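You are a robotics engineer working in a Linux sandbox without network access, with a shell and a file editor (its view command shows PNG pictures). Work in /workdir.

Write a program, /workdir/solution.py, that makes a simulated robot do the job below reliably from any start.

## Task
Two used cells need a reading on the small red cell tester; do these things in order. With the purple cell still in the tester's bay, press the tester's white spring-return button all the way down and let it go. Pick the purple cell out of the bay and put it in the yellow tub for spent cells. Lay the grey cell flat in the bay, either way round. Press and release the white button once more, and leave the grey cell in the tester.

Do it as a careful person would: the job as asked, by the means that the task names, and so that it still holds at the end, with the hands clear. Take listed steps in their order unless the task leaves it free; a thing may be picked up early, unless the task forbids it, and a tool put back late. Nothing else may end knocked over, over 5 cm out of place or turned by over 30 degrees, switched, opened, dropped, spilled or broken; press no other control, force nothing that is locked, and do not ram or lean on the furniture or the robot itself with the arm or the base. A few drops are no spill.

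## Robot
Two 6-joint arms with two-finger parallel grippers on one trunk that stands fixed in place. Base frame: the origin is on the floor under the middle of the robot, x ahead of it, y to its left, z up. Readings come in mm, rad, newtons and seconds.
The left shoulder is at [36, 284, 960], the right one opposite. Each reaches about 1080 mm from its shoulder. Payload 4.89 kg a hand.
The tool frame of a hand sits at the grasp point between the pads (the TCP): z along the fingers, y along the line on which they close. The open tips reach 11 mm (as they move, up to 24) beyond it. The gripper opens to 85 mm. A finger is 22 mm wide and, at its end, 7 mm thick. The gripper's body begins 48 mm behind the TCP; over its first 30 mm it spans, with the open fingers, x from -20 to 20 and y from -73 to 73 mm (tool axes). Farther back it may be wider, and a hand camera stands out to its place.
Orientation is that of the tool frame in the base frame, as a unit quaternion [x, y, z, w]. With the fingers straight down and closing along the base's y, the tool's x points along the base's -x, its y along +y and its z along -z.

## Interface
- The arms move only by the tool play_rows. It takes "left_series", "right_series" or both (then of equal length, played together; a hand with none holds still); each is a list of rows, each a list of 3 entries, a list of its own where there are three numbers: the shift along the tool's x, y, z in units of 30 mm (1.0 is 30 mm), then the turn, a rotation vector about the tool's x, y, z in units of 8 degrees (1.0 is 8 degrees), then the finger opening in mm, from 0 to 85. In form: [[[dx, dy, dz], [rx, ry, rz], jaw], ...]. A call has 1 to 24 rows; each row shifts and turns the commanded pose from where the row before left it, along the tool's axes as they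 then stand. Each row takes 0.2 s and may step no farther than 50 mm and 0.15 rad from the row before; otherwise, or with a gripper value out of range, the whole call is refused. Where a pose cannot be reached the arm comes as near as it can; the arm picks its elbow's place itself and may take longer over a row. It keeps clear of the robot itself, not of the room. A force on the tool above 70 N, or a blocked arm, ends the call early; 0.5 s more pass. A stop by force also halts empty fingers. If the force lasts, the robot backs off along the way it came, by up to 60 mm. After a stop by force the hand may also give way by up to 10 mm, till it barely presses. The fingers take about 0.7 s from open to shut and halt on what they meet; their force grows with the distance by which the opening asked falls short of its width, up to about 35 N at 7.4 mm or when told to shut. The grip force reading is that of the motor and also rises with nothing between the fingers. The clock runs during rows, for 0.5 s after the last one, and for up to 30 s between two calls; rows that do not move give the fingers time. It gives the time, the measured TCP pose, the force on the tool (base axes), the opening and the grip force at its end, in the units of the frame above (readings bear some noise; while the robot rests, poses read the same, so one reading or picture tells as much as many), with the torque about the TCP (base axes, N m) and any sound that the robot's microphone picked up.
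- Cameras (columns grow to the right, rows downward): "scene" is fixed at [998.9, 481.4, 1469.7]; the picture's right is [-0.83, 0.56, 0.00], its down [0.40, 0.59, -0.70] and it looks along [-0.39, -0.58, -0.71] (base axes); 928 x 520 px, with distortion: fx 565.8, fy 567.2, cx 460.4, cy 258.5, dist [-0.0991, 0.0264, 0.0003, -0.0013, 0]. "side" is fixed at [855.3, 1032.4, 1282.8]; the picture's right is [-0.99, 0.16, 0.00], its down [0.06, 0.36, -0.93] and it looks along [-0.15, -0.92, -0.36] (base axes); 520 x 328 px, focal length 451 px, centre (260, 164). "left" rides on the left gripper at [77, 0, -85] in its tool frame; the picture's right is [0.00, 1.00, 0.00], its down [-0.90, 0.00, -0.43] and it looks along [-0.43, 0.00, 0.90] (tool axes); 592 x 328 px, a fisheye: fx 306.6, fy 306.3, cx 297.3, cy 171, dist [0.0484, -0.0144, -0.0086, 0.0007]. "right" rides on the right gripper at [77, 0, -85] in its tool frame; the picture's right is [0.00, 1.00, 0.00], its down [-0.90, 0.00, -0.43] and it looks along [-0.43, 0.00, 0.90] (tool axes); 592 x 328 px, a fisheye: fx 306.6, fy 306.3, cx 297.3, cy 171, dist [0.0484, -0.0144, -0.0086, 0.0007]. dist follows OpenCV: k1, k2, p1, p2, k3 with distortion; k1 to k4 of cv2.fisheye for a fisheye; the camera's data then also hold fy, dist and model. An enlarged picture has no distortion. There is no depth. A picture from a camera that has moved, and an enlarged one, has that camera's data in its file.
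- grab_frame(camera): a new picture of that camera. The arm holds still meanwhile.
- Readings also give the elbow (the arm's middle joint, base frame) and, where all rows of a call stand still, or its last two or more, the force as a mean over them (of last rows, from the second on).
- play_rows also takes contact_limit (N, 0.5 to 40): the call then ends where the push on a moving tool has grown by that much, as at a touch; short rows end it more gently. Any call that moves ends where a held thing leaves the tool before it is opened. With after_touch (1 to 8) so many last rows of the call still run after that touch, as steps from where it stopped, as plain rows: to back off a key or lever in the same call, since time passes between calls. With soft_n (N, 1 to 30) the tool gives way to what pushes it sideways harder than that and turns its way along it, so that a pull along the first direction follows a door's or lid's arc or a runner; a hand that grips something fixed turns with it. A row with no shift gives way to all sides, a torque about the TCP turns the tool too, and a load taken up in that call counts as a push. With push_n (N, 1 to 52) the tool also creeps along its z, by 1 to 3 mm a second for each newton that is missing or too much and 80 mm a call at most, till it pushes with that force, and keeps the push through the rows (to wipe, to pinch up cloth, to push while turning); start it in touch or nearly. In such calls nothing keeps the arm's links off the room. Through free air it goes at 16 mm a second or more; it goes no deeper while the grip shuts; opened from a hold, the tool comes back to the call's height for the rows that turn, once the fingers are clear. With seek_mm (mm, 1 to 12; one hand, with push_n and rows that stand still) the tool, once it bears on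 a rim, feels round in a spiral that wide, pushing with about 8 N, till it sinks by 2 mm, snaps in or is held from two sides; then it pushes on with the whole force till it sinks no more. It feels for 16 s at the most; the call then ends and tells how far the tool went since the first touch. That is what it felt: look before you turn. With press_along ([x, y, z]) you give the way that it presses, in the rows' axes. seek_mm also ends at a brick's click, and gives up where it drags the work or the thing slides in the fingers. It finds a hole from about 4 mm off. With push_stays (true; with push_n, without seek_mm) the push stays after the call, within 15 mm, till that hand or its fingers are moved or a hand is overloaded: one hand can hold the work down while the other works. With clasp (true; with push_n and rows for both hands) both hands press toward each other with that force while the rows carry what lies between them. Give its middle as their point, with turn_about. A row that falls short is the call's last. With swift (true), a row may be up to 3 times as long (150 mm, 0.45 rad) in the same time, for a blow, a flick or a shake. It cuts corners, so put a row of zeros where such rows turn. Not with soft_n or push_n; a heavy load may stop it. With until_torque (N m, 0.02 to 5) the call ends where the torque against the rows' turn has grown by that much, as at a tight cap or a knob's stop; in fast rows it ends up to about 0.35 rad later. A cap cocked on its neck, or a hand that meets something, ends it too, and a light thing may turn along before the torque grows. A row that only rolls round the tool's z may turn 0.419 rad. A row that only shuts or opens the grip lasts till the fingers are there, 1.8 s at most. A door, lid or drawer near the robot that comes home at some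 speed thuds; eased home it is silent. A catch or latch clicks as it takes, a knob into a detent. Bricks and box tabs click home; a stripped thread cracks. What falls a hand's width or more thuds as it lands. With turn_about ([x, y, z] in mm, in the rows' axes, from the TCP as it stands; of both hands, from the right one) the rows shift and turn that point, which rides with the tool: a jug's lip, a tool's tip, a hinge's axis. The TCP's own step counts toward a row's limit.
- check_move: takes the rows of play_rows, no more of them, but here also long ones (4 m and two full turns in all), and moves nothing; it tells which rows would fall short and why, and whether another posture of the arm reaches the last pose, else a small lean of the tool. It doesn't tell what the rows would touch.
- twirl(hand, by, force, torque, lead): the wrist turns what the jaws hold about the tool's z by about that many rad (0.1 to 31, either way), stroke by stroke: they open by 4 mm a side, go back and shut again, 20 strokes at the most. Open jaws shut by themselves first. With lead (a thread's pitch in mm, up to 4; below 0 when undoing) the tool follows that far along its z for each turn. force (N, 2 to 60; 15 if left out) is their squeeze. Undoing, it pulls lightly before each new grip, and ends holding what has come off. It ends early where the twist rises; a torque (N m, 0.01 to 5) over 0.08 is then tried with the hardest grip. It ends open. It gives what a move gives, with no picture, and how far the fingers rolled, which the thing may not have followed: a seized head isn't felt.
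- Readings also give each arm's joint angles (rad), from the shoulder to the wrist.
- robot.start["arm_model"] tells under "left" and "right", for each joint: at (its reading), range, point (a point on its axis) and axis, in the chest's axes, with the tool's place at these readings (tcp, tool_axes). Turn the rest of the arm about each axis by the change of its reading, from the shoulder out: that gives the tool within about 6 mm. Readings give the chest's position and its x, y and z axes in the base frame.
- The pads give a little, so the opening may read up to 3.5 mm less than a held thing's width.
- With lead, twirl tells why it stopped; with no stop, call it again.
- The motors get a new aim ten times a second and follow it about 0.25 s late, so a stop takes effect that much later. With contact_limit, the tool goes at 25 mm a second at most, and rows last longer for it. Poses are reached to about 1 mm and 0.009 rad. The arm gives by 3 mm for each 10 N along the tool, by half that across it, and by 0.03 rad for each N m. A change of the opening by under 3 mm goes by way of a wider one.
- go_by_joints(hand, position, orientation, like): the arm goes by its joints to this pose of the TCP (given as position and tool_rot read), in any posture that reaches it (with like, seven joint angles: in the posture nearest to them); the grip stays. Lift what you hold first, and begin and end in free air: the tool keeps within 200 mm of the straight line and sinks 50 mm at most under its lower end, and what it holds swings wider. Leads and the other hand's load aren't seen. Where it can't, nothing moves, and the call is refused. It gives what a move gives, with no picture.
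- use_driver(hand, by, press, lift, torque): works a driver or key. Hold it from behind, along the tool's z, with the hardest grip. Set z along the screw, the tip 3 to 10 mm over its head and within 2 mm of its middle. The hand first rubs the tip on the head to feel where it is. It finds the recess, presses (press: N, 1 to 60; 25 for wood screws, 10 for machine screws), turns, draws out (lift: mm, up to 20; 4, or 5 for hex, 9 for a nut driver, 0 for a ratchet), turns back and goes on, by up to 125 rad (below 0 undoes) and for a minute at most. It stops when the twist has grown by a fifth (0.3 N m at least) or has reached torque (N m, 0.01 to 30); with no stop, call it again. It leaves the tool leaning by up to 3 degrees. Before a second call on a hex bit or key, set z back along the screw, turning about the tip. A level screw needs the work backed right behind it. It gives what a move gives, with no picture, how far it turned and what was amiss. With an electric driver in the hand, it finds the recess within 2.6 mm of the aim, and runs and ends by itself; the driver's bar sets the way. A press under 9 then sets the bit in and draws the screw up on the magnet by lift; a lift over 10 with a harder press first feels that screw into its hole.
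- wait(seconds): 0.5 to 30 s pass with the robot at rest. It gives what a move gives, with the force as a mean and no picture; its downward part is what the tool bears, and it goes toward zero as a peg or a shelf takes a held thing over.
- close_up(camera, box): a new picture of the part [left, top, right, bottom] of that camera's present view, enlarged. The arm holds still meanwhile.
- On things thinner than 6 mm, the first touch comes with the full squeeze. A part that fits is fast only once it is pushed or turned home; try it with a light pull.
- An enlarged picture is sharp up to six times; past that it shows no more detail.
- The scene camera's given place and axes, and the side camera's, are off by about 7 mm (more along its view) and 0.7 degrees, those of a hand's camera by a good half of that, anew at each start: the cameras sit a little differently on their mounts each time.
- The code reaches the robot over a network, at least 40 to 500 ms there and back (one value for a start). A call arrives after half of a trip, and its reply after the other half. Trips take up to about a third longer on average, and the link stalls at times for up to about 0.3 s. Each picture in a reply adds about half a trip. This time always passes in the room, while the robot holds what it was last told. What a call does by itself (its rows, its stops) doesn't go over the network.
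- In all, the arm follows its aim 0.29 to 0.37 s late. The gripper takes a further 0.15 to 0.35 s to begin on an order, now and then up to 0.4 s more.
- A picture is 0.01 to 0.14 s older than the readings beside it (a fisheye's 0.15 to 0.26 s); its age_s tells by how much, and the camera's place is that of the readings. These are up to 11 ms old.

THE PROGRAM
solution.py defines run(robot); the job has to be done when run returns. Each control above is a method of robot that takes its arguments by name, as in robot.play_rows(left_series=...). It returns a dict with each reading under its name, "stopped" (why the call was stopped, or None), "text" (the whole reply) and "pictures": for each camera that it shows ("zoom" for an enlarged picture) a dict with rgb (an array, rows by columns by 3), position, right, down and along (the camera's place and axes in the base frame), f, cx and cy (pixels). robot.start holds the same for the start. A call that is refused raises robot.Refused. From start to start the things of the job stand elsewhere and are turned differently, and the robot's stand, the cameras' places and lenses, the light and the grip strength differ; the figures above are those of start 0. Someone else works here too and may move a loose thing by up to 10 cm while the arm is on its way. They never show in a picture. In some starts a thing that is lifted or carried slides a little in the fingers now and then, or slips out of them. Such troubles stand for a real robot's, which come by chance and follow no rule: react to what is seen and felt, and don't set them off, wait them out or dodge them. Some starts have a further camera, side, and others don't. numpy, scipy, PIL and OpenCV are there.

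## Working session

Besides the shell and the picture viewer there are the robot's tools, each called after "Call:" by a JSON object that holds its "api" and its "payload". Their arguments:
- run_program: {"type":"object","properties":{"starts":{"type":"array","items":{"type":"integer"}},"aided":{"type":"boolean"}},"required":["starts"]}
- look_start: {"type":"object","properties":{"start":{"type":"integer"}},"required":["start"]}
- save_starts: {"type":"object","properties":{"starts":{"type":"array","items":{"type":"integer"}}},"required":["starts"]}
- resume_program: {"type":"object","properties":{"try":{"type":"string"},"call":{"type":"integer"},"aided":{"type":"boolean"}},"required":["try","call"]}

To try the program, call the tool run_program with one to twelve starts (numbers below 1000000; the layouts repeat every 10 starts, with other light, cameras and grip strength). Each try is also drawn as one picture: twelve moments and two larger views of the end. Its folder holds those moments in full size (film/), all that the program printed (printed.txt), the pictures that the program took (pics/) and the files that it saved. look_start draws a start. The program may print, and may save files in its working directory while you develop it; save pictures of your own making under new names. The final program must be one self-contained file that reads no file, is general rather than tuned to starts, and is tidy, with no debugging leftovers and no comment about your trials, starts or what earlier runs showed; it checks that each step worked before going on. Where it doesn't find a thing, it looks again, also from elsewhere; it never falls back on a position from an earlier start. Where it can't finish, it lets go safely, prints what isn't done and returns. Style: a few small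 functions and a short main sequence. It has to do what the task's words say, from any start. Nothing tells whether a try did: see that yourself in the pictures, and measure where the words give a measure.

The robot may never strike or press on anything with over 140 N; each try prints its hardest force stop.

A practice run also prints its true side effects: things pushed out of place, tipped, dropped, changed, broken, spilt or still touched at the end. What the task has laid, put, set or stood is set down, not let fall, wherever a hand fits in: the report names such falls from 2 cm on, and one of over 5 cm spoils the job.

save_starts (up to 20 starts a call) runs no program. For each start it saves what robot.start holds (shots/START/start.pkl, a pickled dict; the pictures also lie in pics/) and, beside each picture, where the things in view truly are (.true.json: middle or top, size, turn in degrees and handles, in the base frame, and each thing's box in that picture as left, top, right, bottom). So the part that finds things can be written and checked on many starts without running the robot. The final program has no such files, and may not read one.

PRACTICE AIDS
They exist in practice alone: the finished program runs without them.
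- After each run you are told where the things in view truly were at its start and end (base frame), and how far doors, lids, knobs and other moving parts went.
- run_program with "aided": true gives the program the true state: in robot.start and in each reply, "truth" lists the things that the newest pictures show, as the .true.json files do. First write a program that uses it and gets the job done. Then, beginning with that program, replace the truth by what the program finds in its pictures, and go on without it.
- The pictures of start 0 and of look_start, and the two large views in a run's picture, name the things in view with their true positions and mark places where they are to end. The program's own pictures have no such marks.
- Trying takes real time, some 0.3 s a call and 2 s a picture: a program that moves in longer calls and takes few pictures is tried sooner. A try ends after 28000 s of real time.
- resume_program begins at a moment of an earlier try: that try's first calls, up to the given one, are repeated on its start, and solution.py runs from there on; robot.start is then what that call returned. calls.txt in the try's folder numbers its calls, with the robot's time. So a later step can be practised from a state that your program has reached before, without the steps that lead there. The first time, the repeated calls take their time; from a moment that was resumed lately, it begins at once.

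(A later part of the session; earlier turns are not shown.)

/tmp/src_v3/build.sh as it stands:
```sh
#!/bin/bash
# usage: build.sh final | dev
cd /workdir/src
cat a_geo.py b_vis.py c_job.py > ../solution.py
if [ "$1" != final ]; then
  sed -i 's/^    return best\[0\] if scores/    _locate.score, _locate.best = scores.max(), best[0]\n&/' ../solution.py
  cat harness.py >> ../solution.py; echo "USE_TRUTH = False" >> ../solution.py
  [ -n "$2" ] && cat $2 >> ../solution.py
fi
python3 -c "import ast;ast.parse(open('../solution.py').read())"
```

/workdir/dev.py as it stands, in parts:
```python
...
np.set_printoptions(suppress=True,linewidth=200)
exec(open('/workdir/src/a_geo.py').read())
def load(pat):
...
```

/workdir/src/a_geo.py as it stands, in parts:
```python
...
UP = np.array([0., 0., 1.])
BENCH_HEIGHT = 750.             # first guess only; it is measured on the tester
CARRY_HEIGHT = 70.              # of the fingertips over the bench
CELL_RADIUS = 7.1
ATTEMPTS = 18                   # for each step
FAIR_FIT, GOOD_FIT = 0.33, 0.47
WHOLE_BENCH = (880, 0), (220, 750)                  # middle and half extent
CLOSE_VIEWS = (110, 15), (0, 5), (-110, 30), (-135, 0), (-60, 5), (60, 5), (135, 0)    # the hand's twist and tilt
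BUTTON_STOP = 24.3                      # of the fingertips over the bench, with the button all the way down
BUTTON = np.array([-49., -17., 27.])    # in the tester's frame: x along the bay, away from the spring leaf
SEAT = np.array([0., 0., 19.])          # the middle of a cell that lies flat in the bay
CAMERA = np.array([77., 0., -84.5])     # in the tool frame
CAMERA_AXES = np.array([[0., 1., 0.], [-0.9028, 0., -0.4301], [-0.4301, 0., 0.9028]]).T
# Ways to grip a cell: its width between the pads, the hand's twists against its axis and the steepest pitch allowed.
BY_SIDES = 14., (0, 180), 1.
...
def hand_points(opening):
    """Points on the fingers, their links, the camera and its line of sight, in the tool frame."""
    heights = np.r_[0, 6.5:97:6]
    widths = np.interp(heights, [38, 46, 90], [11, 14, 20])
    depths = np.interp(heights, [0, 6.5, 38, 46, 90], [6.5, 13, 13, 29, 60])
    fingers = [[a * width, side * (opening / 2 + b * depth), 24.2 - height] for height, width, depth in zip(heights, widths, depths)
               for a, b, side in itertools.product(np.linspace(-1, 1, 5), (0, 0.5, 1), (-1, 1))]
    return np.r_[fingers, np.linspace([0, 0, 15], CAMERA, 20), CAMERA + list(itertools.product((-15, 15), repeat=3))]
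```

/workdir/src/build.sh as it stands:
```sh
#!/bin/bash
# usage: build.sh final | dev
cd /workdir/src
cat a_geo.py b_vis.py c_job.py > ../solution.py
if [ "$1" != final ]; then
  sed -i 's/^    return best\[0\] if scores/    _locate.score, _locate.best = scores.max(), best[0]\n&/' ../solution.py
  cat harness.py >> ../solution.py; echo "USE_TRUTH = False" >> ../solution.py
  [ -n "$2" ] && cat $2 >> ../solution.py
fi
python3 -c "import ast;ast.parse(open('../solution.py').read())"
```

```bash
cd /workdir; cat -n src/c_job.py
```

```text
     1	class Hand:
     2	    """One arm with its gripper and camera. Targets are given for the nib, the fingertips' lowest edge."""
     3	
     4	    def __init__(self, robot, side):
     5	        self.robot, self.side = robot, side
     6	        self.sign = 1 if side == 'right' else -1
     7	        self.shoulder = np.array(robot.start['chest position']) + robot.start['arm_model'][side]['point'][0]
     8	        self.jaw = 85.
     9	        self.load = None            # the pose of the held cell
    10	        self.mount = None           # the camera's measured place on the tool
    11	        self.note(robot.start)
    12	        self.home = self.nib
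    13	
    14	    @property
    15	    def holding(self):
    16	        return self.load is not None
    17	
    18	    def note(self, reply):
    19	        self.R = Rotation.from_quat(reply[f'{self.side}_tool_rot']).as_matrix()
    20	        self.tcp = np.array(reply[f'{self.side}_position'])
    21	        self.nib = self.tcp + nib(self.R)
    22	        self.opening = reply[f'{self.side}_opening']
    23	        self.force = np.array(reply.get(f'{self.side}_mean force', reply[f'{self.side}_contact_force']))
    24	        self.stopped, self.heard = reply['stopped'], str(reply.get('heard'))
    25	        if self.holding:
    26	            self.load[:2] = self.nib[:2]
    27	            if self.opening < 10:
    28	                self.load = None
    29	                raise Setback('the cell slipped out of the fingers')
    30	
    31	    def slack(self, point, R):
    32	        """How much farther the arm could stretch with the nib at this point."""
    33	        wrist = point - nib(R) - 242 * R[:, 2] - self.shoulder
    34	        aside = np.arcsin(134 / max(np.hypot(*wrist[:2]), 134))
    35	        normal = heading(np.arctan2(wrist[1], wrist[0]) + np.pi / 2 - self.sign * aside)
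    36	        link = np.cross(R[:, 2], normal)
    37	        return 817 - np.linalg.norm(wrist - 100 * link / np.linalg.norm(link) - 134 * self.sign * normal)
    38	
    39	    def bearing(self, point):
    40	        return np.arctan2(point[1] - self.shoulder[1], point[0] - self.shoulder[0])
    41	
    42	    def postures(self, point, yaws, least_lean, most_bank=0):
    43	        """Each (yaw, lean, bank) in which the arm reaches a point, the upright ones first. The limits are in degrees."""
    44	        leans, banks = np.arange(min(least_lean, 45), 46, 2), np.arange(-most_bank, most_bank + 1, 5)
    45	        options = itertools.product(wrap(np.array(yaws)), np.radians(leans), np.radians(banks))
    46	        for angles in sorted(options, key=lambda angles: np.abs(angles) @ [0.01, 1, 2.5]):
    47	            R = attitude(*angles)
    48	            if abs(to_swing_twist(R)[2]) < 2.45 and min(self.slack(point + h * UP, R) for h in (0, 35)) > 12:
    49	                yield angles
    50	
    51	    def posture(self, *wishes):
    52	        for angles in self.postures(*wishes):
    53	            return angles
    54	        raise Setback('the place is out of reach')
    55	
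    56	    def play(self, steps, **options):
    57	        """Run (shift, turn) steps in tool axes, then let the arm settle."""
    58	        rows = [[(shift / 30).tolist(), (np.degrees(turn) / 8).tolist(), self.jaw] for shift, turn in steps]
    59	        rows += [[[0, 0, 0], [0, 0, 0], self.jaw]] * 3
    60	        for first in range(0, len(rows), 24):
    61	            self.note(self.robot.play_rows(**{f'{self.side}_series': rows[first:first + 24]}, **options))
    62	            if self.stopped and not options:
    63	                raise Setback(self.stopped)
    64	            if self.stopped:
    65	                break
    66	
    67	    def move(self, point, R=None, step=30., **options):
    68	        start, end = to_swing_twist(self.R), to_swing_twist(self.R if R is None else R)
    69	        way = point - nib(from_swing_twist(end)) - self.tcp
    70	        count = int(max(np.linalg.norm(way) / step, np.linalg.norm(end - start) / min(0.12, step / 50))) + 1
    71	        turns = [from_swing_twist(angles) for angles in np.linspace(start, end, count + 1)]
    72	        self.play([(A.T @ way / count, Rotation.from_matrix(A.T @ B).as_rotvec())
    73	                   for A, B in zip(turns, turns[1:])], **options)
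    74	
    75	    def over(self, point, height, R, step=30.):
    76	        """Go over a point at this height, or as near to that as the arm reaches."""
    77	        point = np.array([point[0], point[1], height])
    78	        while self.slack(point, R) < 8:
    79	            point = point - 3 * heading(self.bearing(point))
    80	        self.move(point, R, step)
    81	
    82	    def nudge(self, way):
    83	        """Shift the arm's aim, keeping whatever load it is under."""
    84	        self.play([(self.R.T @ way / 4, np.zeros(3))] * 4)
    85	
    86	    def feel(self, point, force, step=1.5, R=None):
    87	        """Go slowly towards a point until something pushes back."""
    88	        self.move(point, R, step, contact_limit=force)
    89	
    90	    def grip(self, jaw):
    91	        self.jaw, self.load = jaw, None
    92	        self.play([])
    93	
    94	    def picture(self):
    95	        data = self.robot.grab_frame(camera=self.side)['pictures'][self.side]
    96	        picture = Picture(data, self.tcp + self.R @ (CAMERA if self.mount is None else self.mount), self.R @ CAMERA_AXES)
    97	        picture.hide_fingers(self.opening, self.holding)
    98	        return picture
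    99	
   100	    def view(self, target, floor, twist, tilt, distance):
   101	        """Aim the camera at a point, leaning out or standing off farther where the reach or the floor demand it."""
   102	        self.jaw = 0. if self.holding else 85.
   103	        across = heading(self.bearing(target) - np.pi / 2)
   104	        sight = CAMERA_AXES @ [0, -0.25 * self.holding, 1]      # past a held cell
   105	        options = itertools.product(range(0, 300, 10), range(0, 43 - tilt, 3))
   106	        for farther, steeper in sorted(options, key=lambda option: option[0] + 3 * option[1]):
   107	            R = from_swing_twist(np.radians([*((tilt + steeper) * across[:2]), twist * self.sign]))
   108	            point = target + nib(R) - R @ (CAMERA + (distance + farther) * sight)
   109	            if point[2] > floor and self.slack(point, R) > 15:
   110	                self.move(point, R)
   111	                return self.picture()
   112	        raise Setback('a place to look from is out of reach')
   113	
   114	
   115	class Job:
   116	    def __init__(self, robot):
   117	        self.robot = robot
   118	        self.hands = [Hand(robot, 'left'), Hand(robot, 'right')]
   119	        self.hand = self.hands[0]
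   120	        self.bench, self.bench_felt = BENCH_HEIGHT, False
   121	        self.pictures = []          # the close views of the thing found last
   122	        self.source = None          # the place and the hand's attitude at the last pick
   123	        self.level_lean = 0.        # the hand's lean, in degrees, at which the held cell is level
   124	        self.doubted = np.zeros(3)  # the last place that a look from above did not confirm
   125	        scene = Picture(robot.start['pictures']['scene'])
   126	        self.places = {name: self.search(name, scene, *WHOLE_BENCH) for name in (TESTER, TUB, PURPLE, GREY)}
   127	
   128	    # Finding things
   129	
   130	    def search(self, name, picture, middle, extent):
   131	        cell = name in CELLS
   132	        guess = np.array([middle[0], middle[1], self.bench + 20 * cell, 0, 0])
   133	        return locate(name, [picture], guess, [*extent, 13 * cell, np.pi, 0.6 * cell], GOOD_FIT)
   134	
   135	    def view(self, place, twist, tilt, distance=200.):
   136	        target = np.array([place[0], place[1], self.bench + 20])
   137	        return self.hand.view(target, self.bench + CARRY_HEIGHT, twist, tilt, distance)
   138	
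   139	    def overviews(self):
   140	        yield Picture(self.robot.grab_frame(camera='scene')['pictures']['scene'])
   141	        for x, y, twist in ((880, 250, 0), (880, -50, 0), (950, 100, 90), (850, 350, -90)):
   142	            yield self.view([x, -y * self.hand.sign], twist, 0, 360.)
   143	
   144	    def sightings(self, name):
   145	        """Rough poses of a thing: where it was last, then what views of the whole bench suggest."""
   146	        if self.places[name] is not None:
   147	            yield self.places[name]
   148	        for picture in self.overviews():
   149	            pose = self.search(name, picture, *WHOLE_BENCH)
   150	            if pose is not None:
   151	                self.places[name] = pose
   152	                yield pose
   153	        raise Setback(f'the {name} is nowhere to be seen')
   154	
   155	    def look_round(self, name, pose):
   156	        """Take close views till three of them show the thing; gives its rough pose, or None."""
   157	        self.pictures = []
   158	        for count, angles in enumerate(CLOSE_VIEWS):
   159	            if len(self.pictures) == 3 or count == 3 and not self.pictures:
   160	                break
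   161	            picture = self.view(pose, *angles)
   162	            seen = self.search(name, picture, pose, (40, 40) if self.pictures else (130, 130))
   163	            if seen is not None:
   164	                pose = seen
   165	                self.pictures.append(picture)
   166	        return pose if len(self.pictures) > 1 else None
   167	
   168	    def find(self, name):
   169	        """The exact pose of a thing, from close views on different sides."""
   170	        if self.hand.mount is None and name != TESTER:
   171	            self.find(TESTER)
   172	        for guess in self.sightings(name):
   173	            pose = self.look_round(name, guess)
   174	            if pose is not None and self.hand.mount is None:
   175	                pose = self.calibrate(pose)
   176	            elif pose is not None:
   177	                free = [8, 8, 0, 0.15, 0] if name in BOXES else [25, 25, 25, 0.6, 0.6 * (name in CELLS)]
   178	                pose = locate(name, self.pictures, pose, free, GOOD_FIT)
   179	            if pose is not None:
   180	                self.places[name] = pose
   181	                return pose
   182	
   183	    def find_cell(self, name):
   184	        """The exact pose of a cell, whether it lies or stands on its end."""
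   185	        try:
   186	            return self.find(name)
   187	        except Setback:
   188	            self.places[ON_END[name]] = self.places[name]
   189	            self.places[name] = self.find(ON_END[name]) + [0, 0, 25, 0, np.pi / 2]
   190	            return self.places[name]
   191	
   192	    def calibrate(self, tester):
   193	        """Find the camera's true place on the tool: all views must show the tester at one place, on the bench."""
   194	        poses = [locate(TESTER, [picture], tester, [25, 25, 25, 0.1, 0], GOOD_FIT) for picture in self.pictures]
   195	        if sum(pose is not None for pose in poses) < 3:
   196	            return None
   197	        rows = [np.diag([1, 1, 0.3]) @ picture.frame.T @ np.c_[np.eye(3), -picture.frame @ CAMERA_AXES.T, pose[:3]]
   198	                for picture, pose in zip(self.pictures, poses)]
   199	        rows = np.vstack([*rows, 30 * self.bench_felt * np.r_[UP, 0, 0, 0, self.bench]])
   200	        solution = np.linalg.lstsq(rows[:, :6], rows[:, 6], rcond=None)[0]
   201	        if np.abs(rows[:, :6] @ solution - rows[:, 6]).max() > 2:
   202	            return None
   203	        self.bench, self.hand.mount = solution[2], CAMERA + solution[3:]
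   204	        for picture in self.pictures:
   205	            picture.position += picture.frame @ CAMERA_AXES.T @ solution[3:]
   206	        return np.r_[solution[:3], poses[1][3:]]
   207	
   208	    def confirm(self, name):
   209	        """Make sure, from right above it, that a thing is still where it was found; finding it there anew also does."""
   210	        pose = self.places[name]
   211	        seen = locate(name, [self.hand.picture()], pose, [2.5, 2.5, 1.5, 0.05, 0])
   212	        if seen is None and np.linalg.norm(pose[:3] - self.doubted) > 3:
   213	            self.doubted = pose[:3]
   214	            raise Setback(f'the {name} is no longer where it was')
   215	
   216	    def offset_in_bay(self, name):
   217	        """Find the tester, and tell how far this cell's pose is from a seated cell's; None if it is not there."""
   218	        tester = self.find(TESTER)
   219	        seat = np.r_[point_on(tester, SEAT), tester[3:]]
   220	        cell = locate(name, self.pictures, seat + [0, 0, 4, 0, 0], [15, 10, 8, np.pi, 0.3])
   221	        return None if cell is None else cell - seat
   222	
   223	    def grey_lies_flat(self):
   224	        offset = self.offset_in_bay(GREY)
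   225	        return offset is not None and np.linalg.norm(offset[:3]) < 3 and np.abs(np.sin(offset[3:])).max() < 0.07
   226	
   227	    def purple_is_in_tub(self):
   228	        tub = self.find(TUB)
   229	        inside = point_on(tub, np.array(list(itertools.product(range(-32, 33, 2), range(-32, 33, 2), [20]))))
   230	        return not self.hand.holding and max(picture.share(inside[None], PLUM)[0] for picture in self.pictures) > 0.03
   231	
   232	    # Moving
   233	
   234	    def rise(self):
   235	        if self.hand.nib[2] < self.bench + CARRY_HEIGHT - 5:
   236	            self.hand.over(self.hand.nib, self.bench + CARRY_HEIGHT, self.hand.R, step=10.)
   237	
   238	    def hover(self, point, R, gap):
   239	        self.hand.over(point, self.bench + CARRY_HEIGHT, R)
   240	        self.hand.feel(point + gap * UP, 4, step=4., R=R)
   241	        if self.hand.stopped:
   242	            raise Setback('something is in the way')
   243	
   244	    def put_back(self):
   245	        """Set a held cell down where it was picked up."""
   246	        if self.hand.holding:
   247	            point, R = self.source
   248	            self.hover(point, R, 25)
   249	            self.hand.feel(np.r_[point[:2], self.bench], 2)
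   250	            self.hand.grip(self.hand.opening + 10)
   251	            self.rise()
   252	
   253	    def park(self):
   254	        self.put_back()
   255	        self.hand.jaw = 85.
   256	        self.hand.move(self.hand.home, attitude(0.))
   257	
   258	    def take_hand(self, *names):
   259	        """Bring out the hand that reaches these things best."""
   260	        places = [next(self.sightings(name))[:3] for name in names]
   261	        best = max(self.hands, key=lambda hand: min(hand.slack(place, attitude(0.)) for place in places)
   262	                   + 25 * (hand is self.hand))
   263	        if best is not self.hand:
   264	            self.park()
   265	            self.hand = best
   266	
   267	    def poke(self, spot, force):
   268	        """Press on a spot of the tester with the shut fingertips."""
   269	        hand, tester = self.hand, self.places[TESTER]
   270	        point = point_on(tester, spot)
   271	        R = attitude(*hand.posture(point, [tester[3], hand.bearing(point)], 10))
   272	        hand.jaw = 0.
   273	        self.hover(point, R, 35)
   274	        self.confirm(TESTER)
   275	        hand.move(point + 11 * UP, R, step=5.)
   276	        hand.feel(point - 14 * UP, force, step=1.2)
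   277	
   278	    def room(self, points):
   279	        """How far these points keep from the tester and the tub; below zero where they reach into them."""
   280	        gaps = []
   281	        for name, boxes in BOXES.items():
   282	            local = (points - self.places[name][:3]) @ axes(self.places[name])
   283	            gaps += [(np.abs(local - [x, y, 0]) - size).max(axis=1).min() for x, y, *size in boxes]
   284	        return min(gaps)
   285	
   286	    def way_to(self, cell, twists, ahead, depth, jaw, least_lean):
   287	        """A free way for the nib to this far ahead of a cell's middle and below its axis: the point on the axis,
   288	        the hand's attitude, the direction of approach and the lean at which the cell would be level."""
   289	        hull = hand_points(jaw)
   290	        for yaw, lean, bank in self.hand.postures(cell[:3], cell[3] + np.radians(twists), least_lean, 35):
   291	            R, down, way = attitude(yaw, lean, bank), attitude(yaw, 0., bank)[:, 2], np.cos(yaw - cell[3])
   292	            point = point_on(cell, [way * ahead, 0, 0])
   293	            points = point + depth * down - nib(R) + hull @ R.T
   294	            if self.room(points) > 0 and points[:, 2].min() > self.bench:
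   295	                return point, R, down, np.degrees(lean - way * cell[4])
   296	        return None
   297	
   298	    def free_spot(self, cell):
   299	        """A spot beside the tester, on this cell's side if possible, with room for the fingers."""
   300	        tester, grey = self.places[TESTER], next(self.sightings(GREY))
   301	        spots = [tester[:3] + [-60, aside, 0] for aside in range(-400, 401, 20)]
   302	        free = [spot for spot in spots if min(self.room(spot[None]), np.linalg.norm(spot - grey[:3]) - 25) > 60]
   303	        return min(free, key=lambda spot: 2 * abs(spot[1] - tester[1]) + abs(spot[1] - cell[1]))
   304	
   305	    def way_out(self, cell, spot):
   306	        """The direction in which a cell gains room and nears this spot."""
   307	        goal = spot - cell[:3]
   308	        ground = point_on(cell, np.outer([-22, -11, 0, 11, 22], [1, 0, 0])) * [1, 1, 0] + self.bench * UP
   309	        return max((heading(yaw) for yaw in np.radians(range(0, 360, 10))),
   310	                   key=lambda way: min(self.room(ground + 25 * way), 30) + 15 * way @ goal / np.linalg.norm(goal))
   311	
   312	    def draw_clear(self, cell, away):
   313	        """Roll, draw or tip a cell under the shut fingertips to where it can be gripped."""
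   314	        hand, axis = self.hand, axes(cell)[:, 0]
   315	        handle = np.r_[point_on(cell, [np.clip(14 * away @ axis + 40 * axis[2], -18, 18), 0, 0]), cell[3:]]
   316	        plan = (self.way_to(handle, (0, 180), 0, -CELL_RADIUS, 0., 5)
   317	                or self.way_to(handle, range(0, 360, 15), 0, -CELL_RADIUS, 0., 1))
   318	        if plan is None:
   319	            raise Setback('the cell lies where the fingers cannot get at it')
   320	        point, R, down, _ = plan
   321	        hand.jaw = 0.
   322	        self.hover(point - 17 * down, R, 0)
   323	        hand.feel(point - 4 * down, 2, step=1.)
   324	        stroke = (14 + 16 * abs(axis[2])) * away + 16 * (away @ axis) * axis * [1, 1, 0]
   325	        hand.move(hand.nib + stroke, step=2., push_n=4, press_along=(R.T @ down).tolist())
   326	        self.rise()
   327	
   328	    def lift(self, name, grip, least_lean, ahead, depth):
   329	        """Grip a cell this far ahead of its middle and below its axis, and lift it. False if there is no way to."""
   330	        hand, cell, (width, twists, steepest) = self.hand, self.places[name], grip
   331	        plan = abs(cell[4]) < steepest and self.way_to(cell, twists, ahead, 2, width + 10, least_lean)
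   332	        if not plan:
   333	            return False
   334	        point, R, down, self.level_lean = plan
   335	        hand.jaw = width + 10
   336	        self.hover(point - 16 * down, R, 15)
   337	        self.confirm(name)
   338	        hand.feel(point - 14 * down, 3, step=3.)
   339	        if not hand.stopped:
   340	            hand.feel(point + depth * down, 3, step=2.)
   341	        if hand.nib[2] < point[2] - 1:
   342	            hand.grip(0.)
   343	            if abs(hand.opening - width) > 3:
   344	                hand.grip(width + 12)
   345	                raise Setback(f'the fingers missed the {name}')
   346	            hand.load, self.source = cell, (point, R)
   347	        self.rise()
   348	        return hand.holding
   349	
   350	    def pick(self, name, **hold):
   351	        """Lift a cell by its sides. One that lies badly for that is first carried to a free spot, or else drawn clear."""
   352	        cell = self.find_cell(name)
   353	        if not self.lift(name, BY_SIDES, **hold):
   354	            self.take_hand(name)
   355	            self.lift(name, BY_ENDS, least_lean=25, ahead=0, depth=6)
   356	        elif abs(cell[4]) < 0.4:
   357	            return
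   358	        spot = self.free_spot(cell)
   359	        if self.hand.holding:
   360	            self.source = spot + 15 * UP, attitude(*self.hand.posture(spot, [self.hand.bearing(spot)], 25))
   361	            self.put_back()
   362	        else:
   363	            self.draw_clear(cell, self.way_out(cell, spot))
   364	        raise Setback(f'the {name} had to be moved before it could be gripped')
   365	
   366	    def put_in_tub(self):
   367	        hand, tub = self.hand, self.places[TUB]
   368	        point = point_on(tub, [0, 0, 14])
   369	        R = attitude(*hand.posture(point, tub[3] + np.arange(4) * np.pi / 2, max(self.level_lean - 10, 10), 10))
   370	        self.hover(point, R, CARRY_HEIGHT - 14)
   371	        self.confirm(TUB)
   372	        hand.feel(point, 2, step=3.)
   373	        if hand.nib[2] > self.bench + 40:
   374	            raise Setback('the cell did not get into the tub')
   375	        hand.grip(22.)
   376	        self.rise()
   377	
   378	    def lay_in_bay(self):
   379	        """Set the cell's near end into the bay, then slide it home and let go."""
   380	        hand, tester = self.hand, self.places[TESTER]
   381	        point = point_on(tester, SEAT + [16, 0, 5])
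   382	        R = attitude(*hand.posture(point, [tester[3]], max(self.level_lean + 17, 10), 10))
   383	        self.hover(point, R, 20)
   384	        self.confirm(TESTER)
   385	        hand.feel(point - 4 * UP, 3)
   386	        self.slide_home(heading(tester[3]))
   387	        hand.grip(24.)
   388	        self.rise()
   389	
   390	    def slide_home(self, along):
   391	        """Bear down on the tilted cell, which pins the tester, and draw it against the leaf till its raised end drops in."""
   392	        hand = self.hand
   393	        for _ in range(8):
   394	            if hand.force[2] > 9:
   395	                break
   396	            hand.nudge(-2.5 * UP)
   397	        against_leaf = 0
   398	        for _ in range(12):
   399	            hand.nudge(-2 * along - np.clip((10 - hand.force[2]) / 2, 0, 1.5) * UP)
   400	            against_leaf += hand.force @ along > 0.5 * hand.force[2]
   401	            if against_leaf > 2 or against_leaf and hand.nib[2] < self.bench + 19.5:
   402	                break
   403	
   404	    # The steps of the job
   405	
   406	    def take_reading(self, name):
   407	        self.take_hand(TESTER)
   408	        if self.offset_in_bay(name) is None:
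   409	            raise Setback(f'the {name} is not in the bay')
   410	        self.poke(BUTTON, 6)
   411	        if not self.hand.stopped or 'click' not in self.hand.heard:
   412	            self.hand.mount = None
   413	            raise Setback('the button did not click down to its stop')
   414	        if not self.bench_felt:
   415	            self.bench, self.bench_felt, self.hand.mount = self.hand.nib[2] - BUTTON_STOP, True, None
   416	
   417	    def bin_purple(self):
   418	        self.take_hand(PURPLE, TUB)
   419	        if self.purple_is_in_tub():
   420	            return
   421	        if not self.hand.holding:
   422	            self.pick(PURPLE, least_lean=25, ahead=-3, depth=8)
   423	        self.put_in_tub()
   424	        if not self.purple_is_in_tub():
   425	            raise Setback('the purple cell is not in the tub')
   426	
   427	    def load_grey(self):
   428	        self.take_hand(TESTER, GREY)
   429	        if not self.grey_lies_flat():
   430	            if not self.hand.holding:
   431	                tester = self.places[TESTER]
   432	                lean_at_bay = np.degrees(self.hand.posture(point_on(tester, SEAT + [16, 0, 5]), [tester[3]], 10, 10)[1])
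   433	                self.pick(GREY, least_lean=max(10, lean_at_bay - 17), ahead=10, depth=6)
   434	            self.lay_in_bay()
   435	            self.find(TESTER)
   436	        self.poke(SEAT + [10, 0, CELL_RADIUS], 12)
   437	        self.rise()
   438	        if not self.grey_lies_flat():
   439	            raise Setback('the grey cell does not lie flat in the bay')
   440	
   441	    def attempt(self, step):
   442	        """Try a step till it has worked, now and then with a fresh grip. Tells whether it did."""
   443	        for count in range(ATTEMPTS):
   444	            try:
   445	                self.rise()
   446	                if count % 3 == 2 or self.hand.opening > 20:
   447	                    self.put_back()
   448	                step()
   449	                self.rise()
   450	                return True
   451	            except (Setback, self.robot.Refused) as setback:
   452	                print(f'Setback: {setback}')
   453	        return False
   454	
   455	
   456	def run(robot):
   457	    job = Job(robot)
   458	    steps = [('press the button with the purple cell in the bay', lambda: job.take_reading(PURPLE)),
   459	             ('put the purple cell in the tub', job.bin_purple),
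   460	             ('lay the grey cell in the bay', job.load_grey),
   461	             ('press the button with the grey cell in the bay', lambda: job.take_reading(GREY))]
   462	    while steps and job.attempt(steps[0][1]):
   463	        steps.pop(0)
   464	    job.attempt(job.park)
   465	    print('Not done: ' + '; '.join(what for what, _ in steps) if steps else 'Done.')
```

```bash
cd /workdir; python3 - <<'E'
p='src/a_geo.py'
s=open(p).read()
old=s[s.index("BENCH_HEIGHT = 750."):s.index("CAMERA_AXES =")]
new='''BENCH_HEIGHT = 750.                     # first guess only; it is measured on the tester
WHOLE_BENCH = (880, 0), (220, 750)      # middle and half extent
CARRY_HEIGHT = 70.                      # of the fingertips over the bench
BUTTON_STOP = 24.3                      # of the fingertips over the bench, with the button all the way down
BUTTON = np.array([-49., -17., 27.])    # in the tester's frame: x along the bay, away from the spring leaf
SEAT = np.array([0., 0., 19.])          # the middle of a cell that lies flat in the bay
CELL_RADIUS = 7.1
ATTEMPTS = 18                           # for each step
FAIR_FIT, GOOD_FIT = 0.33, 0.47         # of a thing's look to a picture, at most 1
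CAMERA = np.array([77., 0., -84.5])     # in the tool frame
'''
s=s.replace(old,new)
s=s.replace("# Ways to grip a cell:","# The hand's twist and tilt, in degrees, for each close view of a thing.\nCLOSE_VIEWS = (110, 15), (0, 5), (-110, 30), (-135, 0), (-60, 5), (60, 5), (135, 0)\n# Ways to grip a cell:")
open(p,'w').write(s)
p='src/c_job.py'
s=open(p).read()
s=s.replace("and lift it. False if there is no way to.","and lift it. Tells whether it is held.")
open(p,'w').write(s)
E
src/build.sh final; awk 'length>125{print FILENAME": "FNR": "length}' solution.py; wc solution.py; python3 -m pyflakes solution.py 2>&1 | head; grep -n "open(\|truth\|pickle" solution.py; sed -n 1,40p solution.py
```

```text
solution.py: 86: 132
  706  4352 34744 solution.py
python3.13: No module named pyflakes
"""Take a reading of the purple cell, bin it, load the grey cell into the tester and take its reading.

Lengths are in mm. The pose of a thing is [x, y, z, yaw, pitch] in the base frame.
"""
import itertools

import cv2
import numpy as np
from scipy.spatial.transform import Rotation

TESTER, TUB, PURPLE, GREY = 'tester', 'tub', 'purple cell', 'grey cell'
CELLS = PURPLE, GREY
ON_END = {cell: f'upright {cell}' for cell in CELLS}
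UP = np.array([0., 0., 1.])
BENCH_HEIGHT = 750.                     # first guess only; it is measured on the tester
WHOLE_BENCH = (880, 0), (220, 750)      # middle and half extent
CARRY_HEIGHT = 70.                      # of the fingertips over the bench
BUTTON_STOP = 24.3                      # of the fingertips over the bench, with the button all the way down
BUTTON = np.array([-49., -17., 27.])    # in the tester's frame: x along the bay, away from the spring leaf
SEAT = np.array([0., 0., 19.])          # the middle of a cell that lies flat in the bay
CELL_RADIUS = 7.1
ATTEMPTS = 18                           # for each step
FAIR_FIT, GOOD_FIT = 0.33, 0.47         # of a thing's look to a picture, at most 1
CAMERA = np.array([77., 0., -84.5])     # in the tool frame
CAMERA_AXES = np.array([[0., 1., 0.], [-0.9028, 0., -0.4301], [-0.4301, 0., 0.9028]]).T
# The hand's twist and tilt, in degrees, for each close view of a thing.
CLOSE_VIEWS = (110, 15), (0, 5), (-110, 30), (-135, 0), (-60, 5), (60, 5), (135, 0)
# Ways to grip a cell: its width between the pads, the hand's twists against its axis and the steepest pitch allowed.
BY_SIDES = 14., (0, 180), 1.
BY_ENDS = 50., (-90, 90, -80, 80, -100, 100), 0.3
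# What the hand has to keep clear of, as boxes in a thing's frame: middle x and y, half length and width, height.
BOXES = {TESTER: [(-47.5, 0, 22, 29.5, 22), (-49, -17, 8, 8, 28), (35.5, 0, 10, 29.5, 22),
                  (0, 19, 27, 10.5, 17), (0, -19, 27, 10.5, 17), (0, 0, 27, 9, 12)],
         TUB: [(0, 0, 40, 40, 51)]}


class Setback(Exception):
    """A step did not work out and has to be tried afresh."""
```

```bash
cd /workdir; python3 - <<'E'
p='src/a_geo.py'
s=open(p).read()
old='''    fingers = [[a * width, side * (opening / 2 + b * depth), 24.2 - height] for height, width, depth in zip(heights, widths, depths)
'''
new='''    fingers = [[a * width, side * (opening / 2 + b * depth), 24.2 - height]
               for height, width, depth in zip(heights, widths, depths)
'''
assert old in s
open(p,'w').write(s.replace(old,new))
E
src/build.sh final; awk 'length>120{print FILENAME": "FNR": "length}' solution.py; python3 -c "import solution"; cp solution.py /workdir/final_v1.py; sed -n 84,96p solution.py; sed -n 236,246p solution.py
```

```text
solution.py: 162: 125
solution.py: 285: 121
solution.py: 338: 121
solution.py: 593: 122
solution.py: 633: 125
    widths = np.interp(heights, [38, 46, 90], [11, 14, 20])
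    depths = np.interp(heights, [0, 6.5, 38, 46, 90], [6.5, 13, 13, 29, 60])
    fingers = [[a * width, side * (opening / 2 + b * depth), 24.2 - height]
               for height, width, depth in zip(heights, widths, depths)
               for a, b, side in itertools.product(np.linspace(-1, 1, 5), (0, 0.5, 1), (-1, 1))]
    return np.r_[fingers, np.linspace([0, 0, 15], CAMERA, 20), CAMERA + list(itertools.product((-15, 15), repeat=3))]


# Colours, as lower and upper bounds on log(R/G), log(B/G) and the lightness against the whole picture's.
RED = [0.5, -0.55, -9], [3, 0.3, 9]
YELLOW = [0, -4, -9], [0.6, -0.7, 9]
VIOLET = [0.25, -0.05, -9], [2, 1, 9]
PLUM = [0.45, -0.35, -9], [2, 1, 9]        # violet in the tub's yellow light
        first, second, third = best[random.integers(len(best), size=(3, 600))]
        jitter = random.normal(size=(600, 5)) * [1, 1, 1, 0.03, 0.03] * gap ** 2 / 6
        mixed = (second - third) * random.choice([0, 0.6], size=(600, 1))
        poses = np.clip(np.r_[best, first + mixed + jitter], guess - spread, guess + spread)
    return best[0] if scores.max() > least_fit else None


class Hand:
    """One arm with its gripper and camera. Targets are given for the nib, the fingertips' lowest edge."""

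    def __init__(self, robot, side):
```

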